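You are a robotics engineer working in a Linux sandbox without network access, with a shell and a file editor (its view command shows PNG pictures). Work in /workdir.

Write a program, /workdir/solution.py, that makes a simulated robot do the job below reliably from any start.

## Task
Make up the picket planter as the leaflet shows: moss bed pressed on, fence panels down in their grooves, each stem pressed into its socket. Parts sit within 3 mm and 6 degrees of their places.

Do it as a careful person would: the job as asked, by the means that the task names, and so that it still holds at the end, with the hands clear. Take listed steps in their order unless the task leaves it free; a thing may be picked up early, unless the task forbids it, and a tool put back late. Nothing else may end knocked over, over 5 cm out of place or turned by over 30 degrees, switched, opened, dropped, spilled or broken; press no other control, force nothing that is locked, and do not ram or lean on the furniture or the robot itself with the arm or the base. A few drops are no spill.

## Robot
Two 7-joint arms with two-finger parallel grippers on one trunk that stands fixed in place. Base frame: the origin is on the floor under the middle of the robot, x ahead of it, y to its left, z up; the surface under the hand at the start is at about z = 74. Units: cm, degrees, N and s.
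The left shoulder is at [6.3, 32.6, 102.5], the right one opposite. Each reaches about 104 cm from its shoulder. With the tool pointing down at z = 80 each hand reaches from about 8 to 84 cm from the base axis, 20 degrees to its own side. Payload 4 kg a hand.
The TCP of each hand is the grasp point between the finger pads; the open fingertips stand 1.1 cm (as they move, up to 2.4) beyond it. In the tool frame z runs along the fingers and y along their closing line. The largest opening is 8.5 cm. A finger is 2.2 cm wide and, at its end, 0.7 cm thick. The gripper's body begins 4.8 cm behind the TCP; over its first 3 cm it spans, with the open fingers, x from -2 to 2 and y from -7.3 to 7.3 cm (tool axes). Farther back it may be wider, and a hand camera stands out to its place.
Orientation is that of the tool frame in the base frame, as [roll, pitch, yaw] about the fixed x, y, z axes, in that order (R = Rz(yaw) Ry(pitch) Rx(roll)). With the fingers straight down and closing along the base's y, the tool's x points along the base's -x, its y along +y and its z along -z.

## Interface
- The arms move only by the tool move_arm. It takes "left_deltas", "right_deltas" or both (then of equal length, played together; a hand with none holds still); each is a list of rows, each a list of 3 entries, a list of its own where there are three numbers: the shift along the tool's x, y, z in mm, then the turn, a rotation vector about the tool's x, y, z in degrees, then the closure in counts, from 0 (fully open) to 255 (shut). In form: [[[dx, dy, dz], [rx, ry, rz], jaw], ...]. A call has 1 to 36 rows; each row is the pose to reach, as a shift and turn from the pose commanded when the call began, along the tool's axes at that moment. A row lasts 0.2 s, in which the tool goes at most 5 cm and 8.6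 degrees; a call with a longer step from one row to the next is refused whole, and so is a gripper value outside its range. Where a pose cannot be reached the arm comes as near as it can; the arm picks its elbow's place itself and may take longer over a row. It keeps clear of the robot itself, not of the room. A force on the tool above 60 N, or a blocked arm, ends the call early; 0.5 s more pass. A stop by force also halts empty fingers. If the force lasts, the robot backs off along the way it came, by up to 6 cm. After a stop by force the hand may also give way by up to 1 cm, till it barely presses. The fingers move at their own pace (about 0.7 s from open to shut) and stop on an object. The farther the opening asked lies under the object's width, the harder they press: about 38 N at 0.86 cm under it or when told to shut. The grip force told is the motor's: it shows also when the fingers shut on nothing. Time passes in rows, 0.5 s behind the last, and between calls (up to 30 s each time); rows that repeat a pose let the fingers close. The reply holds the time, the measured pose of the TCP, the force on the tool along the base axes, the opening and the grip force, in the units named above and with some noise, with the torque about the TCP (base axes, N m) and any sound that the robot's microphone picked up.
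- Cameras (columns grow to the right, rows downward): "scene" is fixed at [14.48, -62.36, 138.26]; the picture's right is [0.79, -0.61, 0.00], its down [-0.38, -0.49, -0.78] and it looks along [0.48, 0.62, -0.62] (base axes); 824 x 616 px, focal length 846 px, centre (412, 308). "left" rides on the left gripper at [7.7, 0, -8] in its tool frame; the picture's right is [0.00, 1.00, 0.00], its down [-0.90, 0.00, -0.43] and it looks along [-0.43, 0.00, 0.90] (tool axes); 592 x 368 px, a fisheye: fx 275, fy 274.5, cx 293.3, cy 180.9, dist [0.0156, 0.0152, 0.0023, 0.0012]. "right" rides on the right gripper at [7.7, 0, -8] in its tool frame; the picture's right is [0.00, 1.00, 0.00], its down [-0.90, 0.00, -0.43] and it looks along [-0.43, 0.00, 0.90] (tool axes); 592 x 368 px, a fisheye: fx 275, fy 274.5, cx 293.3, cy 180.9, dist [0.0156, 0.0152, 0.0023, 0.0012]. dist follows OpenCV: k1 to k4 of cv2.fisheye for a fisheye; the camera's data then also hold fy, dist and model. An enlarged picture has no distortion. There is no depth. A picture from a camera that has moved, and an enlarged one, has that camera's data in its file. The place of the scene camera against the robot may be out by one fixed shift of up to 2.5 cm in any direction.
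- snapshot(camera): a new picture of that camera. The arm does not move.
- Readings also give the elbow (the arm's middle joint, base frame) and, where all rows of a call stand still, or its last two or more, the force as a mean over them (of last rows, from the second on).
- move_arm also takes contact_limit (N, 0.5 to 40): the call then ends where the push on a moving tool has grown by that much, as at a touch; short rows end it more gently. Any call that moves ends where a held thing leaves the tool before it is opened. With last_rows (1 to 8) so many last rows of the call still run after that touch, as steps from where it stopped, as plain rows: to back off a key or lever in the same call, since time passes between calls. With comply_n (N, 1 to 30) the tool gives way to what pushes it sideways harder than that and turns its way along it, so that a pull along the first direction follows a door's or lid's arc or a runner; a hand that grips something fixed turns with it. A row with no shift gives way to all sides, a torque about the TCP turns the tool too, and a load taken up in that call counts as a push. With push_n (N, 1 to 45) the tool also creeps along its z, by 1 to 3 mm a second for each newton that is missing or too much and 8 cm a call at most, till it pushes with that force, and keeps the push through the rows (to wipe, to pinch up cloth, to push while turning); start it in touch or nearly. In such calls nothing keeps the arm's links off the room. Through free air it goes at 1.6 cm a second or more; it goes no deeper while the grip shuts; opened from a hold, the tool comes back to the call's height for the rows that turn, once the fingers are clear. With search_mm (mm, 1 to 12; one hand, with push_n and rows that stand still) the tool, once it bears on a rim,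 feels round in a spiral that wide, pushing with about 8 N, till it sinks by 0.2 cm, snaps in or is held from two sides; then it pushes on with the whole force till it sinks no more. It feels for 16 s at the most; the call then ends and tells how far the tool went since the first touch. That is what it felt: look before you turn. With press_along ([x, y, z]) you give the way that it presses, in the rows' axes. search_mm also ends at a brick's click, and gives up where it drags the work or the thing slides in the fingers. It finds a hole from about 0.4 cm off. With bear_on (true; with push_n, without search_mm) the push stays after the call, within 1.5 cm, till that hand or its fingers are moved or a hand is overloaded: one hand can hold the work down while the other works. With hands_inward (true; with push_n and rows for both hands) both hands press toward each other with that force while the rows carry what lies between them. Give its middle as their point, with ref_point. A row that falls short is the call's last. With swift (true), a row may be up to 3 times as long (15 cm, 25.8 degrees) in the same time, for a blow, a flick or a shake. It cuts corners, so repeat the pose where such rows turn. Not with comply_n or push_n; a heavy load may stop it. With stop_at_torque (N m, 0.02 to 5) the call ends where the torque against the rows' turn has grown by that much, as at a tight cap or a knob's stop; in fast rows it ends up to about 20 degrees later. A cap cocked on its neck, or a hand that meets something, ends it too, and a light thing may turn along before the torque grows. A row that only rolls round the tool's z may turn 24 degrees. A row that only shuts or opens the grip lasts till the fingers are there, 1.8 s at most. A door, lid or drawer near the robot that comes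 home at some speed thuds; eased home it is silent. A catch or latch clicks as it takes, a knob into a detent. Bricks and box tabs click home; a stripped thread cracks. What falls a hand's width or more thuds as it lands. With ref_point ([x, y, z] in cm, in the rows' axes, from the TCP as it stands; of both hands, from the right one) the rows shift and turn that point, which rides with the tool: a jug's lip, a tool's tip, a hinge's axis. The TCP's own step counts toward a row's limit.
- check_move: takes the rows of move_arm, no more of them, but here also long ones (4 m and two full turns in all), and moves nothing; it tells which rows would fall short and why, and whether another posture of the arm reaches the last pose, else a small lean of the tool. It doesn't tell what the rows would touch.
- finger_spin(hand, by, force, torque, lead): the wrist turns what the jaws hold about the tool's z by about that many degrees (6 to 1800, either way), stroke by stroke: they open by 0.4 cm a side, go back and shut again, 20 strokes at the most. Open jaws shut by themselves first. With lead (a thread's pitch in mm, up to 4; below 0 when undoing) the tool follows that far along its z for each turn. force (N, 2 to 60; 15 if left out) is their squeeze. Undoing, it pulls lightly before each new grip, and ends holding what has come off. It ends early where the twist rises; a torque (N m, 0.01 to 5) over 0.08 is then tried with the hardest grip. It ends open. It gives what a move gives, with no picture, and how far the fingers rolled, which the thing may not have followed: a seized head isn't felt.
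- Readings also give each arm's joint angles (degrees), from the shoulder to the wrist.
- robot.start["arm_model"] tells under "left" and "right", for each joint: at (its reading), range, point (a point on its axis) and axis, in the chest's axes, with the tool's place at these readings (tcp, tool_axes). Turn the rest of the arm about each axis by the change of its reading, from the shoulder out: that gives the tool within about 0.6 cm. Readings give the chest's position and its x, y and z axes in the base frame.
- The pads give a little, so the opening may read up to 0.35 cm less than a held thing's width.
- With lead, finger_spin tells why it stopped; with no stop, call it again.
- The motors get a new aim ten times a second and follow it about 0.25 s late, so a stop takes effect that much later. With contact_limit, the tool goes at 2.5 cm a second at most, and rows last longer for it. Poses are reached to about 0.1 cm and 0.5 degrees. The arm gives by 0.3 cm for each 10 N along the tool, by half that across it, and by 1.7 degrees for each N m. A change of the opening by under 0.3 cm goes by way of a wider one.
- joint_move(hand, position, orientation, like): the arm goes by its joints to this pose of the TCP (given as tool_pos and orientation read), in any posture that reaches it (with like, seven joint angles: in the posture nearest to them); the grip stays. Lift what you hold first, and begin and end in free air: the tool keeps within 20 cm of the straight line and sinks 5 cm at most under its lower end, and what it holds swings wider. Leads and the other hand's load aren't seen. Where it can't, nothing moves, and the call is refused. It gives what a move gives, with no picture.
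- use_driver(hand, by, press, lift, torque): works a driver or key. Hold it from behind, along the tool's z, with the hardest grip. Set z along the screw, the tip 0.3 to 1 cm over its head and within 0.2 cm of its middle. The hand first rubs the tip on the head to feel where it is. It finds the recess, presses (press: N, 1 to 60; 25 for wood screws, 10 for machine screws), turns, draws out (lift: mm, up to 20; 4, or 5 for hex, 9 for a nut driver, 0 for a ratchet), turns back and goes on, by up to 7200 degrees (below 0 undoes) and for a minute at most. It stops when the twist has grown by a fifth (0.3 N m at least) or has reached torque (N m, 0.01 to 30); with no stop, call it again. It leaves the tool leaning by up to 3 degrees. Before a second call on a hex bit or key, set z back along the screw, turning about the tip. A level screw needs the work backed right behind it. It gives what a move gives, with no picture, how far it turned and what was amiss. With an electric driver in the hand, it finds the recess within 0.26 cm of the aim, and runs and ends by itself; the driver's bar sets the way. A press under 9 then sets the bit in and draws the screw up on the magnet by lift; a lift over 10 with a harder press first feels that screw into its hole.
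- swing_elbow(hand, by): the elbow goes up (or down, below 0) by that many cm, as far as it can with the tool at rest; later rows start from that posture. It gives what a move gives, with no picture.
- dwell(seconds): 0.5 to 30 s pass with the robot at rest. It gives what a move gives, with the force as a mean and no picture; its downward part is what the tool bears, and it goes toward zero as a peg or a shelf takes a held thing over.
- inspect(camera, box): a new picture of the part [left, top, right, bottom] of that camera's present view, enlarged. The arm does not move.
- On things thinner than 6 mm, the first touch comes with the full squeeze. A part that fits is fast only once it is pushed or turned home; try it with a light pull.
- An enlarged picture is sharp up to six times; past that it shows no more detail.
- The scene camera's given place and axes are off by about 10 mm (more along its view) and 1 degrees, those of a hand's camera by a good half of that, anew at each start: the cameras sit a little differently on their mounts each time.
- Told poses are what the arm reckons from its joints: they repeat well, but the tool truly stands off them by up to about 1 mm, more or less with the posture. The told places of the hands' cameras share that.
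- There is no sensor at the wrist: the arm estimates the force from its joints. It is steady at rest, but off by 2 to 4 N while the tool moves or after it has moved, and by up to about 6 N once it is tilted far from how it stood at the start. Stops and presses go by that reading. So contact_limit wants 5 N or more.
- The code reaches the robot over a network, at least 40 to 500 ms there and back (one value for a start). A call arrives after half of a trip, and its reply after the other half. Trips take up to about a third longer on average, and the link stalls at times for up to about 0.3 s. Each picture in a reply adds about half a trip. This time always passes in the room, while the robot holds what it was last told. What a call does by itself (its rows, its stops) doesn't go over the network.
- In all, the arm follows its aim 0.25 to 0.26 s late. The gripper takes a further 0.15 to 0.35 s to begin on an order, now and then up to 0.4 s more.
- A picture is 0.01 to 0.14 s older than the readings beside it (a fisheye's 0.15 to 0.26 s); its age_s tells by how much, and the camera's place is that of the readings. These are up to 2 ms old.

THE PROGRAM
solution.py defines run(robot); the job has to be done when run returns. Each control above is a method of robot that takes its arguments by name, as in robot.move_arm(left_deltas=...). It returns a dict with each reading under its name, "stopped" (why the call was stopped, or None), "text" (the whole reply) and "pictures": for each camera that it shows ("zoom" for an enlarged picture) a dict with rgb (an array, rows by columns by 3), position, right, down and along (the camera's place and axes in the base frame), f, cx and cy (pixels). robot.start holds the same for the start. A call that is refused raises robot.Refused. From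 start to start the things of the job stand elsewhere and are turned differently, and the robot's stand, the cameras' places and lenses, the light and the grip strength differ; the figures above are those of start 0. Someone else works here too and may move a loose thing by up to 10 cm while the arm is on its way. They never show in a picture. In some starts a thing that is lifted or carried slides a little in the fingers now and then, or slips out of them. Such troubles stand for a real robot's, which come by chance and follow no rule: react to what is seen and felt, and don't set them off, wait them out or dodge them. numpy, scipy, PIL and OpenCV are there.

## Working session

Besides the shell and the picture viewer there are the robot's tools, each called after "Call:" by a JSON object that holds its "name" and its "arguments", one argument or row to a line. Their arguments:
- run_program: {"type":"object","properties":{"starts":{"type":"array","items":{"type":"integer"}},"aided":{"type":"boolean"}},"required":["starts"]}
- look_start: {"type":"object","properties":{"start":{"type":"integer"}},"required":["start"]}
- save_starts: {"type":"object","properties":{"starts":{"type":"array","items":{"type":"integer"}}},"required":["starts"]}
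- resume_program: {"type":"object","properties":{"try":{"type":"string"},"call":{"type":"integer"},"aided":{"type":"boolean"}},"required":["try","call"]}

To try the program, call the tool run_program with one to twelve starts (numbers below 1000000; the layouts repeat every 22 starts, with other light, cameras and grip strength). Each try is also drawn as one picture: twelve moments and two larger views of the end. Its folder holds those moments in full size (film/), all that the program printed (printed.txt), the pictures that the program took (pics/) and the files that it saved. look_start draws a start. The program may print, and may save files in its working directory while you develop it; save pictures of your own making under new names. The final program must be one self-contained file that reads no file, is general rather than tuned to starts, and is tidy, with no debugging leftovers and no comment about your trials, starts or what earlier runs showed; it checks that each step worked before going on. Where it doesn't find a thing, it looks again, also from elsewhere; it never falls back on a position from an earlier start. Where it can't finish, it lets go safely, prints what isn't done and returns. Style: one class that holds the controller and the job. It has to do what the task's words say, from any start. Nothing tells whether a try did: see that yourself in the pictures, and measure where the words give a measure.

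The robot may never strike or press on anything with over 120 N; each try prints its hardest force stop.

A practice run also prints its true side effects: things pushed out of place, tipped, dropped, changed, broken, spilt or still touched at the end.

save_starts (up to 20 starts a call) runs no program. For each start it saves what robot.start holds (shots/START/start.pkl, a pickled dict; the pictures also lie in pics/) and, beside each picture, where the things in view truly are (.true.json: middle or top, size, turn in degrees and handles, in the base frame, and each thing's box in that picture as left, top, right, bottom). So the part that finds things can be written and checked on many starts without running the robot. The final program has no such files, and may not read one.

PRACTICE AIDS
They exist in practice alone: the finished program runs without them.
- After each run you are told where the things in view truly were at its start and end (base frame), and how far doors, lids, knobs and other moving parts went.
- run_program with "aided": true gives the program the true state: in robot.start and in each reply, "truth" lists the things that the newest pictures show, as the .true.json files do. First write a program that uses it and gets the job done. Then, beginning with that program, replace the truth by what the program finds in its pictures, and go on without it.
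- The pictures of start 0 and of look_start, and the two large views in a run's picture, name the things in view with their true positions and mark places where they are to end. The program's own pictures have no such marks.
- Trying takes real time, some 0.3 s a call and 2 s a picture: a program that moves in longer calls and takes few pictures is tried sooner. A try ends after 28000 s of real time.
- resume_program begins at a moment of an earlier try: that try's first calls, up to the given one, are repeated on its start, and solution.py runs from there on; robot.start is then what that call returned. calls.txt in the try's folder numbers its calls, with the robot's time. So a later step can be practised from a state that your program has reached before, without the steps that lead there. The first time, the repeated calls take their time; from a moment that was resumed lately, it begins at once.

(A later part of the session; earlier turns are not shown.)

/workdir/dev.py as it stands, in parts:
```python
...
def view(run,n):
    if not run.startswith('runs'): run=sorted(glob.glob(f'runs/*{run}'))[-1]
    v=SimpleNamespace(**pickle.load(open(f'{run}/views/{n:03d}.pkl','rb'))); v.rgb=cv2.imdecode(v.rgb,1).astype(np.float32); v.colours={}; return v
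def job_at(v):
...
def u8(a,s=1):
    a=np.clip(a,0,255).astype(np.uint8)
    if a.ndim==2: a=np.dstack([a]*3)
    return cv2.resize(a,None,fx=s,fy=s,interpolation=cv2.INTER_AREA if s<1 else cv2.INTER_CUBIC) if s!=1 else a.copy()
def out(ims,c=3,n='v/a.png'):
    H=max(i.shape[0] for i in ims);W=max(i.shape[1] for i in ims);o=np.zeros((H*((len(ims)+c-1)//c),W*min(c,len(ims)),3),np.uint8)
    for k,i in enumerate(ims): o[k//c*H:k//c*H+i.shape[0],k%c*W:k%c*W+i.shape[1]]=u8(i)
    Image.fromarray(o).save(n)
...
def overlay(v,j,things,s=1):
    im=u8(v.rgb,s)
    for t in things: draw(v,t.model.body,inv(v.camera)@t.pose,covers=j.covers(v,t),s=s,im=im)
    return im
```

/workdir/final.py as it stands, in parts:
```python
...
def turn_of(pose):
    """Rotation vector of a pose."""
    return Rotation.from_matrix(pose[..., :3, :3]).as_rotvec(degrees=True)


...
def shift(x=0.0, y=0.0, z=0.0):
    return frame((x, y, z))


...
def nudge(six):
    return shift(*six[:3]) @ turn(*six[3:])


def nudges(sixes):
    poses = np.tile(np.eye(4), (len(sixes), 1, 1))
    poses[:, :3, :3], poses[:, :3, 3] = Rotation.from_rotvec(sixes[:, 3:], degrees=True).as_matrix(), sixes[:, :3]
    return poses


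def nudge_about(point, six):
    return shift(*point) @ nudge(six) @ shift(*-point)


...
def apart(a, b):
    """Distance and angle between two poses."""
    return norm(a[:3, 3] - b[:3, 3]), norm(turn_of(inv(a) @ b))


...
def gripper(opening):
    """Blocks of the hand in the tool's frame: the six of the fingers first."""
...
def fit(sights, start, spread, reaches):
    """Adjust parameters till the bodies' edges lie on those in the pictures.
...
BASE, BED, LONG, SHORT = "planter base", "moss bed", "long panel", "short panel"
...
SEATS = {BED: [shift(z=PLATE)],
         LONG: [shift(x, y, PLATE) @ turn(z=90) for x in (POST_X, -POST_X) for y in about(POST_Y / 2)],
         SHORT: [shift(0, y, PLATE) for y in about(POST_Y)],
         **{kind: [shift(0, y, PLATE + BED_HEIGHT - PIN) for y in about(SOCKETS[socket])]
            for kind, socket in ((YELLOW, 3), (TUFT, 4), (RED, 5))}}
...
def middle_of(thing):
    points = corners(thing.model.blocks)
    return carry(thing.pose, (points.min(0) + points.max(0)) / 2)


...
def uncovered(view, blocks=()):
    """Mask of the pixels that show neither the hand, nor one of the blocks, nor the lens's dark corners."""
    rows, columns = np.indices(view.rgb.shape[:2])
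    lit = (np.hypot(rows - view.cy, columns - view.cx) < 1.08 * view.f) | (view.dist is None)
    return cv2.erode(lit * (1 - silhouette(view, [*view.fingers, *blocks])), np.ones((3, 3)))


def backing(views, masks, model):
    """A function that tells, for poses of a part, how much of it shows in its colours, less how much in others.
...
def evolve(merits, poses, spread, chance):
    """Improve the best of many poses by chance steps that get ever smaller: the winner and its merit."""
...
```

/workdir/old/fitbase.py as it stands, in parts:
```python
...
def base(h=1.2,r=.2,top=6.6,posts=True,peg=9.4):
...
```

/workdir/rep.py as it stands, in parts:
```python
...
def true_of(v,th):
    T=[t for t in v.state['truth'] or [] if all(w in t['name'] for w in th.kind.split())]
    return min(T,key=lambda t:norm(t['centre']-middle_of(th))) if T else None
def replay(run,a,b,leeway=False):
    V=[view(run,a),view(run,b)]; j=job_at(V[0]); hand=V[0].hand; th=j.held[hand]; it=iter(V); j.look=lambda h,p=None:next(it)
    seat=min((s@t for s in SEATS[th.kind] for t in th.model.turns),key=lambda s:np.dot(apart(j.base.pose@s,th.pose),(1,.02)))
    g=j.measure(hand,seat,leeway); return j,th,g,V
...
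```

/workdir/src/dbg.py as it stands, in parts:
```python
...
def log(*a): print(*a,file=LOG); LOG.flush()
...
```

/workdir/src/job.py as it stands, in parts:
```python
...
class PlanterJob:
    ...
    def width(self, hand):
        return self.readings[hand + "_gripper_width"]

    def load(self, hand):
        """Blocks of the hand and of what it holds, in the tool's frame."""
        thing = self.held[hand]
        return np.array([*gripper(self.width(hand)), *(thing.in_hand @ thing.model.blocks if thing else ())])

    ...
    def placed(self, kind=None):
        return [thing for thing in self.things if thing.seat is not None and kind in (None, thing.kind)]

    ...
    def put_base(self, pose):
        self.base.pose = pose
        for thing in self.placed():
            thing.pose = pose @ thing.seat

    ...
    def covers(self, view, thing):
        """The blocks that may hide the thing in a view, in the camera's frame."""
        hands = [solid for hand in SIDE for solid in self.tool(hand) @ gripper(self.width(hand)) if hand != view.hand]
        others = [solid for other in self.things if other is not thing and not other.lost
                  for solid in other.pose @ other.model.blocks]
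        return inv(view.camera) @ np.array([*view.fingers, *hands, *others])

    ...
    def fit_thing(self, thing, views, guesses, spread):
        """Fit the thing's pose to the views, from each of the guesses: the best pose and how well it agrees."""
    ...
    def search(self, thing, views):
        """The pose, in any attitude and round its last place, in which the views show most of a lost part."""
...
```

```bash
cd /workdir && cat rep.py t2.py; cat > t7.py <<'P'
from dev import *
v=view('020_start77',49); j=job_at(v); th=[t for t in j.things if t.kind==SHORT and t.seat is None][0]
print(th.pose[:3,3])
ims=[overlay(v,j,[th])]
cov=[j.covers(v,th)]; model=th.model; middle=middle_of(th); spread=[0.5, 0.5, 0.001, 0.002, 0.002, 2]; p0=th.pose
for rough in ((0.4, 0.25), (1.2, 0.7, 0.4, 0.25)):
    pose=p0
    for body, cue, reaches in ((model.rough, model.cue, rough), (model.body, None, (0.25, 0.15, 0.08))):
        sights = [(v, body, lambda p: inv(v.camera) @ nudge_about(middle, p) @ pose, cue, cov[0])]
        found, shares = fit(sights, np.zeros(6), spread, reaches)
        pose = nudge_about(middle, found) @ pose; print(rough,pose[:3,3],shares)
    th.pose=pose; ims.append(overlay(v,j,[th]))
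out(ims,3)
P
python t7.py
```

```text
from dev import *
import re
def pairs(run):
    L=open(f'runs/{run}/log.txt').read()
    return [(int(a),int(b)) for a,b in re.findall(r'meas \[(\d+), (\d+)\]',L)]
def true_of(v,th):
    T=[t for t in v.state['truth'] or [] if all(w in t['name'] for w in th.kind.split())]
    return min(T,key=lambda t:norm(t['centre']-middle_of(th))) if T else None
def replay(run,a,b,leeway=False):
    V=[view(run,a),view(run,b)]; j=job_at(V[0]); hand=V[0].hand; th=j.held[hand]; it=iter(V); j.look=lambda h,p=None:next(it)
    seat=min((s@t for s in SEATS[th.kind] for t in th.model.turns),key=lambda s:np.dot(apart(j.base.pose@s,th.pose),(1,.02)))
    g=j.measure(hand,seat,leeway); return j,th,g,V
if __name__=='__main__':
    for run in sys.argv[1:]:
        for a,b in pairs(run):
            j,th,g,V=replay(run,a,b); t=true_of(V[1],th)
            print(run,a,th.kind,(th.pose-g)[:3,3],turn_of(th.pose@inv(g)),'mis',round(misplacement(th.pose,shift(z=th.pose[2,3]-g[2,3])@g,th.model),2),t and t['centre']-middle_of(th))
from rep import *
for run,prs in (('016_start68',[(75,76),(78,79),(84,85),(90,91),(96,97)]),):
  for a,b in prs:
    V=[view(run,a),view(run,b)]; j=job_at(V[0]); j.chance=np.random.default_rng(0); hand=V[0].hand; th=j.held[hand]; it=iter(V); j.look=lambda h,p=None:next(it)
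    seat=min((s@t for s in SEATS[th.kind] for t in th.model.turns),key=lambda s:np.dot(apart(j.base.pose@s,th.pose),(1,.02)))
    t0=time.time()
    try: g=j.measure(hand,seat,True)
    except RuntimeError as e: print(e)
    fits,backed=j.dbg; t=true_of(V[1],th); print(run,a,f'{time.time()-t0:.1f}s',t and (t['centre']-middle_of(th),t['tilt']),'tilt',np.degrees(np.arccos(th.pose[2,2])).round(1))
    sc=[np.nansum(s)-.02*norm(v[:6]/th.model.play) for v,s in fits]+2*backed
    for k in list(np.argsort(-sc)[:3])+[0,len(fits)-1]: print('    ',k,fits[k][0][:6],fits[k][1],backed[k].round(2),sc[k].round(2))
[48.2 29.  75.2]
(0.4, 0.25) [49.55 28.77 75.2 ] [0.7]
(0.4, 0.25) [49.58 28.75 75.2 ] [0.86]
(1.2, 0.7, 0.4, 0.25) [49.54 28.77 75.2 ] [0.7]
(1.2, 0.7, 0.4, 0.25) [49.58 28.75 75.2 ] [0.86]
```

View /workdir/v/a.png

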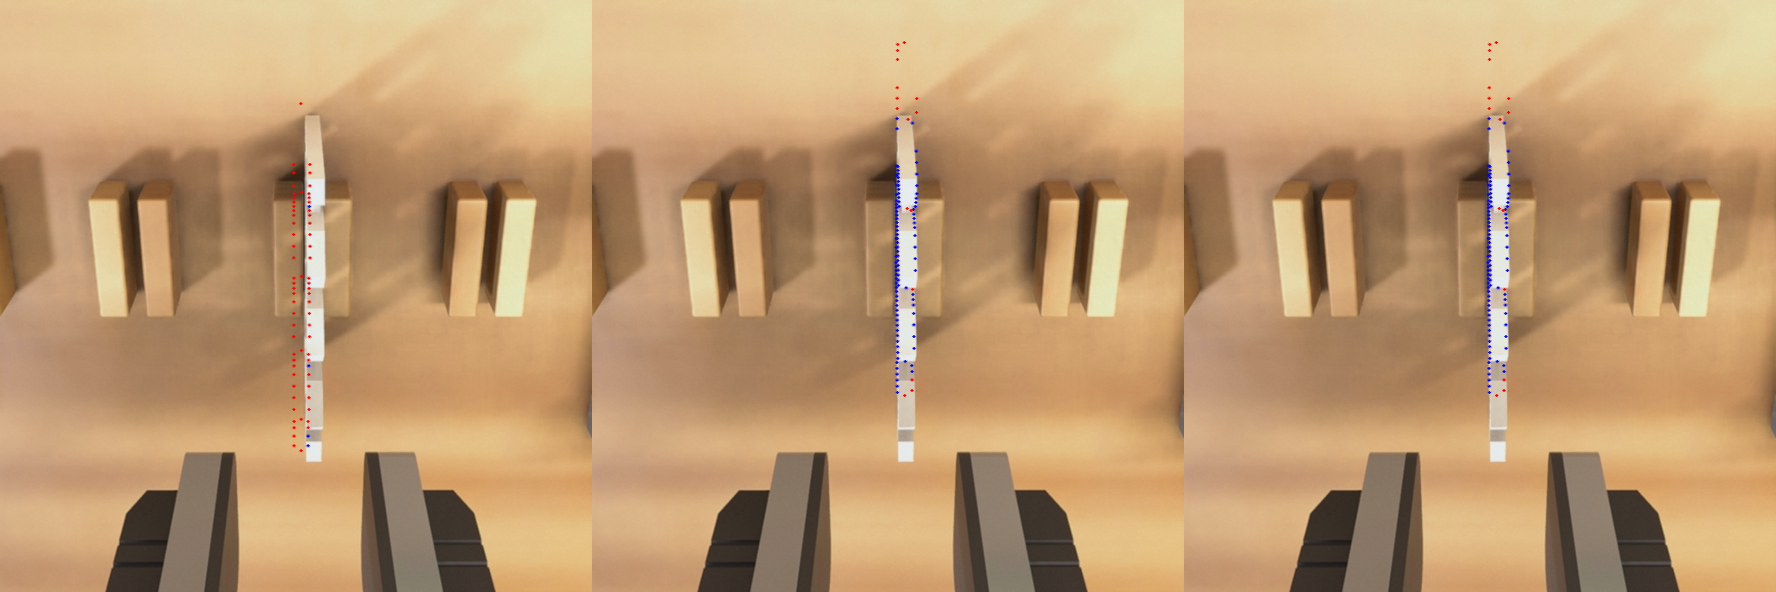

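```bash
cd /workdir && cat > t8.py <<'P'
from rep import *
ims=[]
for run,a,b in (('020_start79',79,80),('020_start77',43,44)):
    V=[view(run,a),view(run,b)]; j=job_at(V[0]); hand=V[0].hand; th=j.held[hand]
    t=true_of(V[1],th); print(t['centre']-middle_of(th),t['tilt'],t['yaw'])
    ims+=[overlay(v,j,[th]) for v in V]
    try: j,th,g,V=replay(run,a,b,True)
    except RuntimeError as e: print(e)
out([u8(i,.8) for i in ims],4)
P
python t8.py
```

```text
[0.03 0.08 0.1 ] 1 0.0
[ 0.01  0.04 -0.1 ] 0 0.0
```

View /workdir/v/a.png

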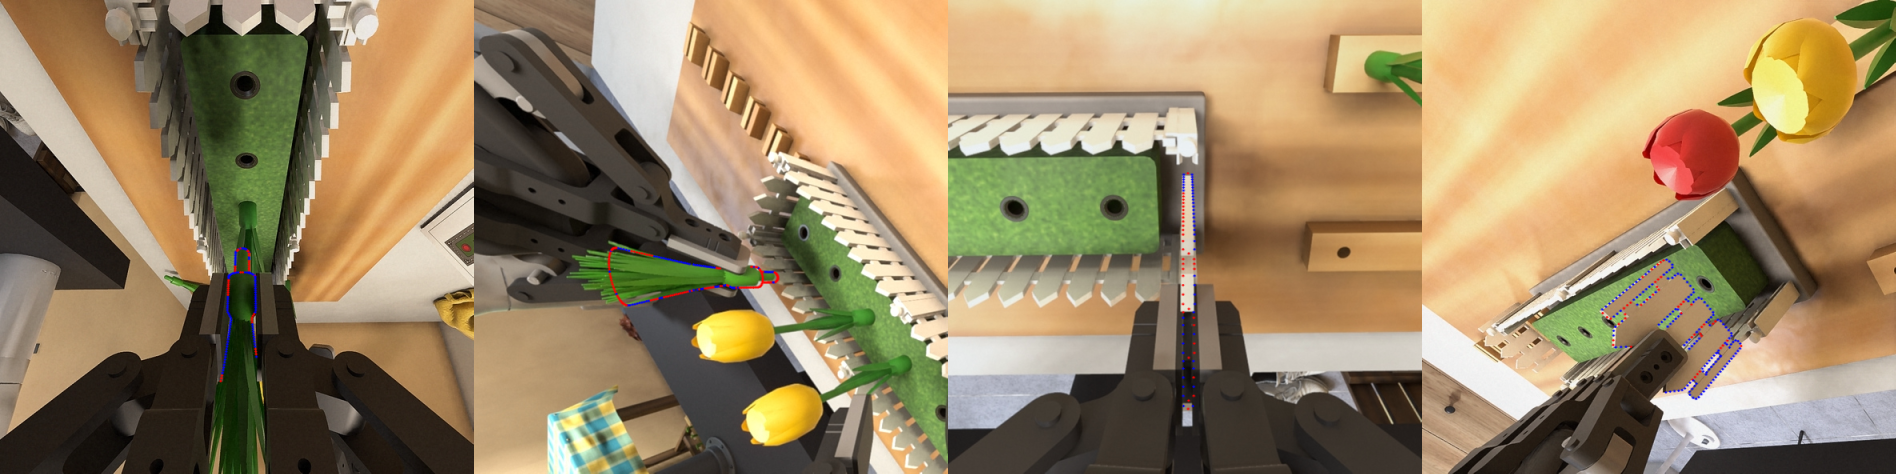

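```bash
cd /workdir && cat > t9.py <<'P'
from rep import *
from multiprocessing import Pool
def cases():
    C=[]
    for run in sorted(glob.glob('runs/01[5689]*')+glob.glob('runs/02*')):
        L=open(run+'/log.txt').read().split('\n'); first=True
        for l in L:
            if l.startswith('==') or 'pressed' in l: first=True
            m=re.search(r'meas \[(\d+), (\d+)\]',l)
            if m:
                if first: C.append((run,int(m[1]),int(m[2])))
                first=False
    return C
def one(c):
    run,a,b=c; V=[view(run,a),view(run,b)]; self=j=job_at(V[0]); hand=V[0].hand; thing=j.held[hand]
    if thing is None: return
    T=true_of(V[1],thing)
    if T is None: return
    if j.leaflet is None: j.leaflet=shift(200)
    seat=min((s@t for s in SEATS[thing.kind] for t in thing.model.turns),key=lambda s:np.dot(apart(j.base.pose@s,thing.pose),(1,.02)))
    tool,goal,views=j.tool(hand),j.base.pose@seat,V; anchors = [self.base, *self.placed(BED)]
    def sight(view, body):
        def place(p):
            camera = view.camera if view.hand == hand else nudge_about(goal[:3, 3], p[12:]) @ view.camera
            pose = tool @ nudge(p[:6]) @ thing.in_hand if body is thing else nudge_about(goal[:3, 3], p[6:12]) @ body.pose
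            return inv(camera) @ pose
        return view, body.model.body, place, None, self.covers(view, body)
    part, planter = [sight(view, thing) for view in views], [sight(view, body) for view in views for body in anchors]
    loose, arms = thing.model.play, np.array([0.15, 0.15, 0.1, 0.02, 0.02, 0.4, 0.1, 0.1, 0.1, 0.2, 0.2, 0.2])
    found, _ = fit(planter, np.zeros(18), [*loose, *arms], (0.4, 0.25, 0.12))
    fing=tool @ gripper(self.width(hand))[:7]
    alike=[solid for other in self.things if other is not thing and not other.lost and other.model.paint.keys() & thing.model.paint.keys() for solid in other.pose @ other.model.blocks]
    M=[backing(views, [uncovered(view, fing) for view in views], thing.model),backing(views, [uncovered(view, [*fing,*alike]) for view in views], thing.model)]
    starts = [(x, 0, z, 0, tilt, 0) for x, z, tilt in product((0, -1.2, 1.2), (0, -0.7, 0.7), (0, -10, 10))]
    swings = nudges(np.outer(np.arange(-70, 71, 2), (0, 0, 0, 0, 1, 0)))
    for merits in (M[0],M[0],M[1],M[1]):
        slid, _ = evolve(lambda slides: merits(tool @ slides @ thing.in_hand), swings, np.array(loose) / 2, self.chance)
        starts.append(np.r_[slid[:3, 3], turn_of(slid)])
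    fits = [fit(part, [*start, *found[6:]], [*loose, *arms / 100], (0.6, 0.35, 0.2, 0.1)) for start in starts]
    P=tool @ nudges(np.array([values[:6] for values, _ in fits])) @ thing.in_hand
    err=[]
    for p in P:
        thing.pose=p; err.append((norm(T['centre']-middle_of(thing)),abs(np.degrees(np.arccos(min(1,p[2,2])))-T['tilt'])))
    return dict(c=c,kind=thing.kind,vals=np.array([f[0][:6] for f in fits]),sh=np.array([f[1] for f in fits]),b0=M[0](P),b1=M[1](P),err=np.array(err),loose=np.array(loose))
if __name__=='__main__':
    C=cases(); print(len(C),flush=True)
    R=[r for r in Pool(2).imap(one,C) if r]; pickle.dump(R,open('MT.pkl','wb')); print(len(R))
P
time OMP_NUM_THREADS=1 python t9.py
```

```text
392
392
real	4m31.010s
user	8m52.415s
sys	0m3.293s
```

```bash
cd /workdir && cat > t10.py <<'P'
from dev import *
R=pickle.load(open('MT.pkl','rb'))
def bad(r,k): e=r['err'][k]; return e[0]>0.65 or e[1]>4.5
def ev(name,rule,show=False):
    n=0;L=[]
    for r in R:
        if all(bad(r,k) for k in range(len(r['err']))): continue
        k=rule(r)
        if bad(r,k): n+=1; L.append((r,k))
    print(name,n,[(r['c'][0][5:].replace('start',''),r['c'][1]) for r,k in L][:14])
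    if show:
        for r,k in L:
            g=min(range(len(r['err'])),key=lambda i:bad(r,i)*9-np.nansum(r['sh'][i]))
            print(r['c'],r['kind'])
            for i in (k,g): print('    ',i,r['vals'][i],r['sh'][i],r['b0'][i].round(2),r['b1'][i].round(2),r['err'][i])
print('hopeless',[(r['c'],r['kind'],r['err'][r['err'][:,0].argmin()]) for r in R if all(bad(r,k) for k in range(len(r['err'])))])
def mk(wb,which,pen,idx):
    def rule(r):
        s=np.nansum(r['sh'],1)-pen*norm(r['vals']/r['loose'],axis=1)+wb*r[which]
        return idx[np.argmax(s[idx])]
    return rule
near=list(range(27))
for which,extra in (('b0',[27]),('b0',[28]),('b1',[29]),('b1',[30])):
    for wb in (0,1,2,4):
        for pen in (.02,.04): ev(f'{which}{extra} wb{wb} pen{pen}',mk(wb,which,pen,near+extra))
ev('x',mk(1,'b1',.02,near+[29]),True)
P
python t10.py | cut -c1-260
```

```text
hopeless [(('runs/016_start68', 96, 97), 'red tulip', array([ 0.91, 15.25])), (('runs/019_start74', 73, 74), 'long panel', array([  0.28, 179.48])), (('runs/019_start74', 102, 103), 'long panel', array([  0.23, 179.77])), (('runs/019_start74', 106, 107), 'long
b0[27] wb0 pen0.02 15 [('015_54', 97), ('015_54', 102), ('015_54', 108), ('015_56', 102), ('015_56', 104), ('015_56', 106), ('015_62', 74), ('015_62', 89), ('016_68', 78), ('016_68', 84), ('016_68', 90), ('019_51', 66), ('020_75', 38), ('020_75', 178)]
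b0[27] wb0 pen0.04 10 [('015_54', 102), ('015_56', 102), ('015_56', 104), ('015_56', 106), ('015_62', 89), ('016_68', 84), ('016_68', 90), ('019_51', 66), ('020_75', 178), ('020_75', 186)]
b0[27] wb1 pen0.02 11 [('015_54', 97), ('015_54', 102), ('015_54', 108), ('015_56', 102), ('015_56', 104), ('015_56', 106), ('015_62', 89), ('016_68', 90), ('019_51', 66), ('020_75', 178), ('020_75', 186)]
b0[27] wb1 pen0.04 10 [('015_54', 97), ('015_54', 102), ('015_56', 102), ('015_56', 104), ('015_56', 106), ('015_62', 89), ('016_68', 90), ('019_51', 66), ('020_75', 178), ('020_75', 186)]
b0[27] wb2 pen0.02 13 [('015_54', 97), ('015_54', 102), ('015_54', 104), ('015_54', 108), ('015_56', 102), ('015_56', 104), ('015_56', 106), ('015_62', 32), ('015_62', 89), ('016_68', 90), ('019_51', 66), ('020_75', 178), ('020_75', 186)]
b0[27] wb2 pen0.04 12 [('015_54', 97), ('015_54', 102), ('015_54', 104), ('015_54', 108), ('015_56', 102), ('015_56', 104), ('015_56', 106), ('015_62', 89), ('016_68', 90), ('019_51', 66), ('020_75', 178), ('020_75', 186)]
b0[27] wb4 pen0.02 34 [('015_51', 38), ('015_54', 32), ('015_54', 42), ('015_54', 87), ('015_54', 95), ('015_54', 97), ('015_54', 102), ('015_54', 104), ('015_54', 108), ('015_56', 53), ('015_56', 102), ('015_56', 104), ('015_56', 106), ('015_62', 32)]
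b0[27] wb4 pen0.04 20 [('015_54', 32), ('015_54', 97), ('015_54', 102), ('015_54', 104), ('015_54', 108), ('015_56', 102), ('015_56', 104), ('015_56', 106), ('015_62', 32), ('015_62', 74), ('015_62', 84), ('015_62', 89), ('016_63', 77), ('016_65', 72)]
b0[28] wb0 pen0.02 15 [('015_54', 97), ('015_54', 102), ('015_54', 108), ('015_56', 102), ('015_56', 104), ('015_56', 106), ('015_62', 74), ('015_62', 89), ('016_68', 78), ('016_68', 84), ('016_68', 90), ('019_51', 66), ('020_75', 38), ('020_75', 178)]
b0[28] wb0 pen0.04 11 [('015_54', 102), ('015_56', 102), ('015_56', 104), ('015_56', 106), ('015_62', 89), ('016_68', 78), ('016_68', 84), ('016_68', 90), ('019_51', 66), ('020_75', 178), ('020_75', 186)]
b0[28] wb1 pen0.02 10 [('015_54', 97), ('015_54', 102), ('015_56', 102), ('015_56', 104), ('015_56', 106), ('015_62', 89), ('016_68', 90), ('019_51', 66), ('020_75', 178), ('020_75', 186)]
b0[28] wb1 pen0.04 10 [('015_54', 97), ('015_54', 102), ('015_56', 102), ('015_56', 104), ('015_56', 106), ('015_62', 89), ('016_68', 90), ('019_51', 66), ('020_75', 178), ('020_75', 186)]
b0[28] wb2 pen0.02 12 [('015_54', 97), ('015_54', 102), ('015_54', 104), ('015_56', 102), ('015_56', 104), ('015_56', 106), ('015_62', 32), ('015_62', 89), ('016_68', 90), ('019_51', 66), ('020_75', 178), ('020_75', 186)]
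b0[28] wb2 pen0.04 11 [('015_54', 97), ('015_54', 102), ('015_54', 104), ('015_56', 102), ('015_56', 104), ('015_56', 106), ('015_62', 89), ('016_68', 90), ('019_51', 66), ('020_75', 178), ('020_75', 186)]
b0[28] wb4 pen0.02 32 [('015_51', 38), ('015_54', 32), ('015_54', 42), ('015_54', 95), ('015_54', 97), ('015_54', 102), ('015_54', 104), ('015_54', 108), ('015_56', 53), ('015_56', 102), ('015_56', 104), ('015_56', 106), ('015_62', 32), ('015_62', 34)]
b0[28] wb4 pen0.04 17 [('015_54', 32), ('015_54', 97), ('015_54', 102), ('015_54', 104), ('015_56', 102), ('015_56', 104), ('015_56', 106), ('015_62', 32), ('015_62', 89), ('016_63', 77), ('016_65', 80), ('016_67', 71), ('016_68', 90), ('016_72', 68)]
b1[29] wb0 pen0.02 14 [('015_54', 97), ('015_54', 102), ('015_54', 108), ('015_56', 102), ('015_56', 104), ('015_56', 106), ('015_62', 74), ('015_62', 89), ('016_68', 78), ('016_68', 90), ('019_51', 66), ('020_75', 38), ('020_75', 178), ('020_75', 186)]
b1[29] wb0 pen0.04 11 [('015_54', 102), ('015_54', 108), ('015_56', 102), ('015_56', 104), ('015_56', 106), ('015_62', 89), ('016_68', 78), ('016_68', 90), ('019_51', 66), ('020_75', 178), ('020_75', 186)]
b1[29] wb1 pen0.02 12 [('015_54', 97), ('015_54', 102), ('015_54', 104), ('015_54', 108), ('015_56', 102), ('015_56', 104), ('015_56', 106), ('015_62', 89), ('016_68', 78), ('016_68', 90), ('019_51', 66), ('020_75', 178)]
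b1[29] wb1 pen0.04 11 [('015_54', 102), ('015_54', 104), ('015_54', 108), ('015_56', 102), ('015_56', 104), ('015_56', 106), ('015_62', 89), ('016_68', 78), ('016_68', 90), ('019_51', 66), ('020_75', 178)]
b1[29] wb2 pen0.02 10 [('015_54', 102), ('015_54', 104), ('015_54', 108), ('015_56', 102), ('015_56', 104), ('015_56', 106), ('015_62', 89), ('016_68', 78), ('019_51', 66), ('020_75', 178)]
b1[29] wb2 pen0.04 10 [('015_54', 102), ('015_54', 104), ('015_54', 108), ('015_56', 102), ('015_56', 104), ('015_56', 106), ('015_62', 89), ('016_68', 78), ('019_51', 66), ('020_75', 178)]
b1[29] wb4 pen0.02 16 [('015_54', 102), ('015_54', 104), ('015_54', 108), ('015_56', 102), ('015_56', 104), ('015_56', 106), ('015_62', 89), ('015_62', 91), ('016_66', 38), ('016_68', 78), ('019_51', 66), ('020_75', 178), ('020_76', 45), ('020_77', 43)]
b1[29] wb4 pen0.04 12 [('015_54', 102), ('015_54', 104), ('015_54', 108), ('015_56', 102), ('015_56', 104), ('015_56', 106), ('015_62', 89), ('015_62', 91), ('016_68', 78), ('019_51', 66), ('020_75', 178), ('020_77', 43)]
b1[30] wb0 pen0.02 14 [('015_54', 97), ('015_54', 102), ('015_54', 108), ('015_56', 102), ('015_56', 104), ('015_56', 106), ('015_62', 74), ('015_62', 89), ('016_68', 78), ('016_68', 84), ('016_68', 90), ('019_51', 66), ('020_75', 38), ('020_75', 186)]
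b1[30] wb0 pen0.04 11 [('015_54', 102), ('015_56', 102), ('015_56', 104), ('015_56', 106), ('015_62', 89), ('016_68', 78), ('016_68', 84), ('016_68', 90), ('019_51', 66), ('020_75', 178), ('020_75', 186)]
b1[30] wb1 pen0.02 12 [('015_54', 97), ('015_54', 102), ('015_54', 104), ('015_54', 108), ('015_56', 102), ('015_56', 104), ('015_56', 106), ('015_62', 89), ('016_68', 78), ('016_68', 84), ('016_68', 90), ('019_51', 66)]
b1[30] wb1 pen0.04 11 [('015_54', 102), ('015_54', 104), ('015_54', 108), ('015_56', 102), ('015_56', 104), ('015_56', 106), ('015_62', 89), ('016_68', 78), ('016_68', 84), ('016_68', 90), ('019_51', 66)]
b1[30] wb2 pen0.02 10 [('015_54', 102), ('015_54', 104), ('015_54', 108), ('015_56', 102), ('015_56', 104), ('015_56', 106), ('015_62', 89), ('016_68', 78), ('016_68', 90), ('019_51', 66)]
b1[30] wb2 pen0.04 10 [('015_54', 102), ('015_54', 104), ('015_54', 108), ('015_56', 102), ('015_56', 104), ('015_56', 106), ('015_62', 89), ('016_68', 78), ('016_68', 90), ('019_51', 66)]
b1[30] wb4 pen0.02 16 [('015_54', 102), ('015_54', 104), ('015_54', 108), ('015_56', 102), ('015_56', 104), ('015_56', 106), ('015_62', 89), ('015_62', 91), ('016_66', 38), ('016_67', 45), ('016_68', 78), ('016_68', 90), ('019_51', 66), ('020_77', 43)]
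b1[30] wb4 pen0.04 13 [('015_54', 102), ('015_54', 104), ('015_54', 108), ('015_56', 102), ('015_56', 104), ('015_56', 106), ('015_62', 89), ('015_62', 91), ('016_68', 78), ('016_68', 90), ('019_51', 66), ('020_77', 43), ('020_79', 43)]
x 12 [('015_54', 97), ('015_54', 102), ('015_54', 104), ('015_54', 108), ('015_56', 102), ('015_56', 104), ('015_56', 106), ('015_62', 89), ('016_68', 78), ('016_68', 90), ('019_51', 66), ('020_75', 178)]
('runs/015_start54', 97, 98) grass tuft
     24 [ 0.81 -0.08  1.07 -2.27 -3.39  2.36] [0.71 0.62] 0.32 0.06 [1.25 3.79]
     0 [ 0.02 -0.    0.1  -0.44 -1.1   0.09] [0.66 0.56] 0.25 0.11 [0.12 0.52]
('runs/015_start54', 102, 103) red tulip
     7 [ -0.12  -0.2    0.71  -2.21 -10.49  -0.47] [0.64 0.44] 0.31 0.21 [ 1.16 10.87]
     17 [ 0.06 -0.06 -0.13 -0.23  0.44  0.04] [0.71  nan] 0.24 0.19 [0.35 0.4 ]
('runs/015_start54', 104, 105) red tulip
     7 [  0.17  -0.05   0.14  -1.29 -12.57  -0.32] [0.71 0.38] 0.24 0.28 [ 0.86 12.68]
     0 [ 0.   -0.03 -0.06 -0.49  0.33 -0.1 ] [0.76 0.29] 0.24 0.22 [0.31 0.52]
('runs/015_start54', 108, 109) red tulip
     29 [ 0.03 -0.11  0.24  0.68 -7.52  0.81] [0.53 0.32] 0.2 0.21 [0.89 3.46]
     0 [ 0.08 -0.03 -0.27  0.28  3.91 -0.04] [0.69 0.12] 0.29 0.17 [0.39 0.07]
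('runs/015_start56', 102, 103) grass tuft
     19 [ 0.75  0.04 -0.07 -0.62 -9.21 -0.28] [0.67 0.39] 0.08 0.13 [0.66 9.18]
     2 [-0.29  0.05  0.17 -0.5   3.94 -0.37] [0.88 0.12] 0.0 0.13 [0.57 3.99]
('runs/015_start56', 104, 105) grass tuft
     16 [ -0.94  -0.02   1.2    0.53 -10.5    0.05] [0.87 0.76] 0.04 0.12 [0.88 4.62]
     2 [-0.3  -0.01 -0.19 -1.17  8.1   0.86] [0.69 0.5 ] 0.03 0.08 [0.29 2.11]
('runs/015_start56', 106, 107) grass tuft
     9 [-0.94 -0.01  0.04  0.32  0.38 -0.02] [0.75 0.65] -0.03 0.09 [1.19 0.61]
     3 [ 0.24  0.01 -0.5  -0.59  1.04  0.17] [0.9 nan] 0.03 0.08 [0.27 0.21]
('runs/015_start62', 89, 90) red tulip
     7 [ 0.03  0.03  0.3   0.05 -7.08  0.15] [0.6 1. ] 0.24 0.2 [0.69 6.82]
     6 [-0.22  0.06  0.53  0.31 -0.82 -0.22] [0.6  0.72] 0.25 0.19 [0.6  0.67]
('runs/016_start68', 78, 79) red tulip
     7 [  0.28   0.1   -0.11   1.24 -10.32   0.85] [0.68 0.35] 0.24 0.14 [ 0.81 10.42]
     27 [-0.23  0.03  0.05 -0.43  1.03 -0.2 ] [0.71 0.26] 0.41 0.24 [0.19 1.13]
('runs/016_start68', 90, 91) red tulip
     3 [ 0.18  0.01 -0.56  0.58 -0.51  0.43] [0.58 0.42] 0.06 0.04 [ 2.94 46.26]
     29 [ 0.29  0.2   0.93 -7.59 46.69 -0.63] [0.56 0.41] 0.37 0.22 [0.13 0.8 ]
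('runs/019_start51', 66, 67) long panel
     9 [-0.89  0.02 -0.    0.01  0.13  0.08] [0.74 0.68] 0.27 0.19 [1.68 0.05]
     18 [1.15 0.01 0.03 0.01 0.03 0.01] [0.57 0.43] 0.3 0.2 [0.39 0.15]
('runs/020_start75', 178, 179) red tulip
     14 [-1.36 -0.03 -1.07  0.28 10.46 -0.06] [0.48 0.36] 0.38 0.35 [1.28 8.45]
     30 [ 0.23 -0.05 -1.83  0.36 -0.43 -4.54] [0.54 0.31] 0.44 0.41 [0.56 1.3 ]
```

```bash
cd /workdir && cat > t11.py <<'P'
from dev import *
import re
from multiprocessing import Pool
C=[]
for run in sorted(glob.glob('runs/01[9]*')+glob.glob('runs/02*')):
    for m in re.finditer(r"  fit \[(\d+), (\d+)\] .*planter base.*",open(run+'/log.txt').read()): C.append((run,int(m[1]),m[0]))
def one(c):
    run,a,line=c; W=[view(run,a+i) for i in range(2)]; j=job_at(W[1]); th=j.base
    T=[t for v in W for t in v.state['truth'] or [] if 'base' in t['name']][0]
    j.put_base(shift(z=75.2-th.pose[2,3])@th.pose); p0=th.pose; o=f'{run[5:]} {a} n={len(j.placed())}'
    for sz in (0.001,0.02):
        pose,sh=j.fit_thing(th,W,[shift(0,s)@p0 for s in (0,-1.4,1.4)],[1,1,sz,.002,.002,6]); o+=f' | {sh} {np.array(T["centre"])-pose[:3,3]-(0,0,3.8)}'
    return o
if __name__=='__main__':
    for l in Pool(2).imap(one,C): print(l,flush=True)
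P
OMP_NUM_THREADS=1 python t11.py
```

```text
019_start48 17 n=0 | [0.6  0.75] [ 0.11 -0.03 -0.  ] | [0.6  0.76] [ 0.11 -0.03 -0.01]
019_start48 36 n=1 | [0.79 0.83] [ 0.02 -0.05  0.  ] | [0.79 0.83] [ 0.02 -0.05  0.01]
019_start48 55 n=1 | [0.75 0.58] [ 0.06  0.04 -0.  ] | [0.75 0.58] [ 0.06  0.04 -0.  ]
019_start48 82 n=2 | [0.64 0.82] [ 0.12  0.02 -0.  ] | [0.64 0.82] [ 0.12  0.02 -0.01]
019_start48 108 n=3 | [0.76 0.78] [-0.06 -0.05  0.  ] | [0.76 0.78] [-0.06 -0.05  0.  ]
019_start48 127 n=3 | [0.69 0.79] [ 0.19  0.08 -0.  ] | [0.69 0.8 ] [ 0.19  0.08 -0.  ]
019_start48 154 n=4 | [0.5 0.8] [-0.15 -0.01 -0.  ] | [0.54 0.78] [-0.15 -0.   -0.01]
019_start51 17 n=0 | [0.83 0.71] [-0.15 -0.06  0.  ] | [0.83 0.71] [-0.15 -0.06  0.01]
019_start51 36 n=1 | [0.74 0.78] [-0.1  -0.04  0.  ] | [0.74 0.79] [-0.09 -0.04  0.  ]
019_start51 60 n=2 | [0.81 0.66] [-0.15 -0.01  0.  ] | [0.82 0.66] [-0.15 -0.01  0.  ]
019_start51 92 n=3 | [0.7  0.77] [-0.1 -0.1 -0. ] | [0.7  0.75] [-0.1  -0.11 -0.01]
019_start51 116 n=4 | [0.78 0.57] [-0.01 -0.05 -0.  ] | [0.78 0.57] [-0.01 -0.05 -0.01]
019_start64 17 n=0 | [0.75 0.71] [-0.06 -0.08  0.  ] | [0.75 0.71] [-0.06 -0.08  0.  ]
019_start64 36 n=1 | [0.53 0.81] [ 0.02 -0.03 -0.  ] | [0.54 0.81] [ 0.02 -0.03 -0.  ]
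019_start64 62 n=2 | [0.69 0.79] [-0.06 -0.09 -0.  ] | [0.69 0.79] [-0.06 -0.09 -0.  ]
019_start64 86 n=3 | [0.71 0.68] [-0.08 -0.05 -0.  ] | [0.72 0.69] [-0.08 -0.05 -0.  ]
019_start64 105 n=3 | [0.69 0.73] [-0.08 -0.06 -0.  ] | [0.69 0.73] [-0.08 -0.06 -0.  ]
019_start64 124 n=3 | [0.63 0.76] [0.04 0.09 0.  ] | [0.63 0.76] [0.04 0.09 0.  ]
019_start64 143 n=3 | [0.72 0.78] [ 0.04 -0.02 -0.  ] | [0.72 0.78] [ 0.04 -0.02 -0.  ]
019_start74 17 n=0 | [0.78 0.72] [-0.3  -0.04  0.  ] | [0.79 0.72] [-0.3  -0.04  0.  ]
019_start74 36 n=1 | [0.79 0.73] [-0.34 -0.    0.  ] | [0.79 0.73] [-0.34 -0.    0.01]
019_start74 55 n=1 | [0.83 0.44] [-0.32 -0.11  0.  ] | [0.72 0.57] [-0.29 -0.23  0.02]
019_start74 96 n=2 | [0.61 0.66] [-0.2  -0.15  0.  ] | [0.61 0.65] [-0.2  -0.15  0.  ]
019_start74 155 n=2 | [0.77 0.61] [-0.21 -0.07 -0.  ] | [0.76 0.61] [-0.21 -0.08 -0.  ]
019_start74 223 n=2 | [0.82 0.4 ] [-0.34  0.01 -0.  ] | [0.82 0.41] [-0.35  0.01 -0.01]
020_start75 17 n=0 | [0.6  0.77] [-0.17 -0.04  0.  ] | [0.61 0.76] [-0.18 -0.04  0.  ]
020_start75 56 n=5 | [0.7  0.85] [ 0.01 -0.01 -0.  ] | [0.7  0.85] [ 0.01 -0.01 -0.  ]
020_start75 75 n=5 | [0.64 0.58] [-0.16 -0.08  0.  ] | [0.64 0.59] [-0.16 -0.08  0.  ]
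020_start75 94 n=5 | [0.48 0.52] [-0.12 -1.32 -0.  ] | [0.22 0.59] [ 0.21 -0.07 -0.  ]
020_start75 162 n=10 | [0.57 0.55] [-0.12 -0.05 -0.  ] | [0.57 0.55] [-0.12 -0.05 -0.  ]
020_start75 210 n=12 | [0.78 0.81] [-0.09  0.14 -0.  ] | [0.78 0.81] [-0.09  0.14 -0.  ]
020_start76 17 n=0 | [0.74 0.56] [-0.11 -0.02  0.  ] | [0.76 0.56] [-0.11 -0.02  0.01]
020_start77 17 n=0 | [0.81 0.66] [-0.02 -0.1   0.  ] | [0.81 0.66] [-0.02 -0.1   0.  ]
020_start77 63 n=6 | [0.34 0.54] [ 0.35 -0.07  0.  ] | [0.34 0.54] [ 0.35 -0.07  0.  ]
020_start77 98 n=7 | [0.74 0.65] [ 0.   -0.04 -0.  ] | [0.75 0.65] [ 0.   -0.04 -0.  ]
020_start77 117 n=8 | [0.77 0.73] [ 0.01 -0.09 -0.  ] | [0.77 0.73] [ 0.01 -0.09 -0.  ]
020_start77 131 n=8 | [0.86 0.64] [ 0.01 -0.06 -0.  ] | [0.86 0.64] [ 0.01 -0.06 -0.  ]
020_start77 145 n=8 | [0.79 0.73] [ 0.05 -0.06 -0.  ] | [0.79 0.73] [ 0.05 -0.06 -0.  ]
020_start77 159 n=8 | [0.72 0.83] [ 0.08 -0.09 -0.  ] | [0.72 0.83] [ 0.07 -0.09 -0.  ]
020_start77 173 n=8 | [0.78 0.82] [ 0.02 -0.1   0.  ] | [0.78 0.82] [ 0.02 -0.1   0.  ]
020_start78 17 n=0 | [0.53 0.81] [ 0.05 -0.1  -0.  ] | [0.53 0.81] [ 0.05 -0.1  -0.  ]
020_start79 17 n=0 | [0.83 0.67] [ 0.06 -0.06  0.  ] | [0.83 0.66] [ 0.06 -0.06  0.01]
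020_start79 68 n=8 | [0.84 0.72] [ 0.13 -0.24 -0.  ] | [0.84 0.72] [ 0.13 -0.24 -0.  ]
020_start79 97 n=9 | [0.77 0.3 ] [ 0.1  -0.11  0.  ] | [0.78 0.3 ] [ 0.1  -0.11  0.  ]
020_start79 109 n=9 | [0.64 0.78] [ 0.07 -0.24  0.  ] | [0.64 0.78] [ 0.07 -0.24  0.01]
020_start80 17 n=0 | [0.4  0.72] [ 0.19  0.1  -0.  ] | [0.45 0.8 ] [0.2  0.09 0.  ]
020_start80 32 n=0 | [0.66 0.52] [ 0.03  0.01 -0.  ] | [0.66 0.53] [ 0.03  0.02 -0.01]
020_start80 53 n=1 | [0.81 0.58] [ 0.01 -0.04  0.  ] | [0.8  0.58] [ 0.01 -0.04  0.01]
020_start80 103 n=6 | [0.78 0.77] [-0.05 -0.02 -0.  ] | [0.79 0.76] [-0.05 -0.02 -0.  ]
020_start81 17 n=0 | [0.83 0.66] [-0.12 -0.02 -0.  ] | [0.83 0.67] [-0.12 -0.02 -0.  ]
020_start82 29 n=0 | [0.73 0.6 ] [-0.06 -0.16 -0.  ] | [0.73 0.6 ] [-0.06 -0.16 -0.02]
020_start82 97 n=10 | [0.74 0.55] [ 0.07 -0.16 -0.  ] | [0.74 0.55] [ 0.07 -0.16 -0.  ]
```

```bash
cd /workdir && cat > t12.py <<'P'
from dev import *
ims=[]
for run,a in (('020_start75',94),('020_start77',63),('020_start79',97)):
    W=[view(run,a+i) for i in range(2)]; j=job_at(W[1]); T=[t for v in W for t in v.state['truth'] or [] if 'base' in t['name']][0]
    j.put_base(shift(*T['centre'][:2],75.2)); ims+=[overlay(v,j,[j.base]) for v in W]
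out(ims,3)
P
python t12.py
```

```text
(no output)
```

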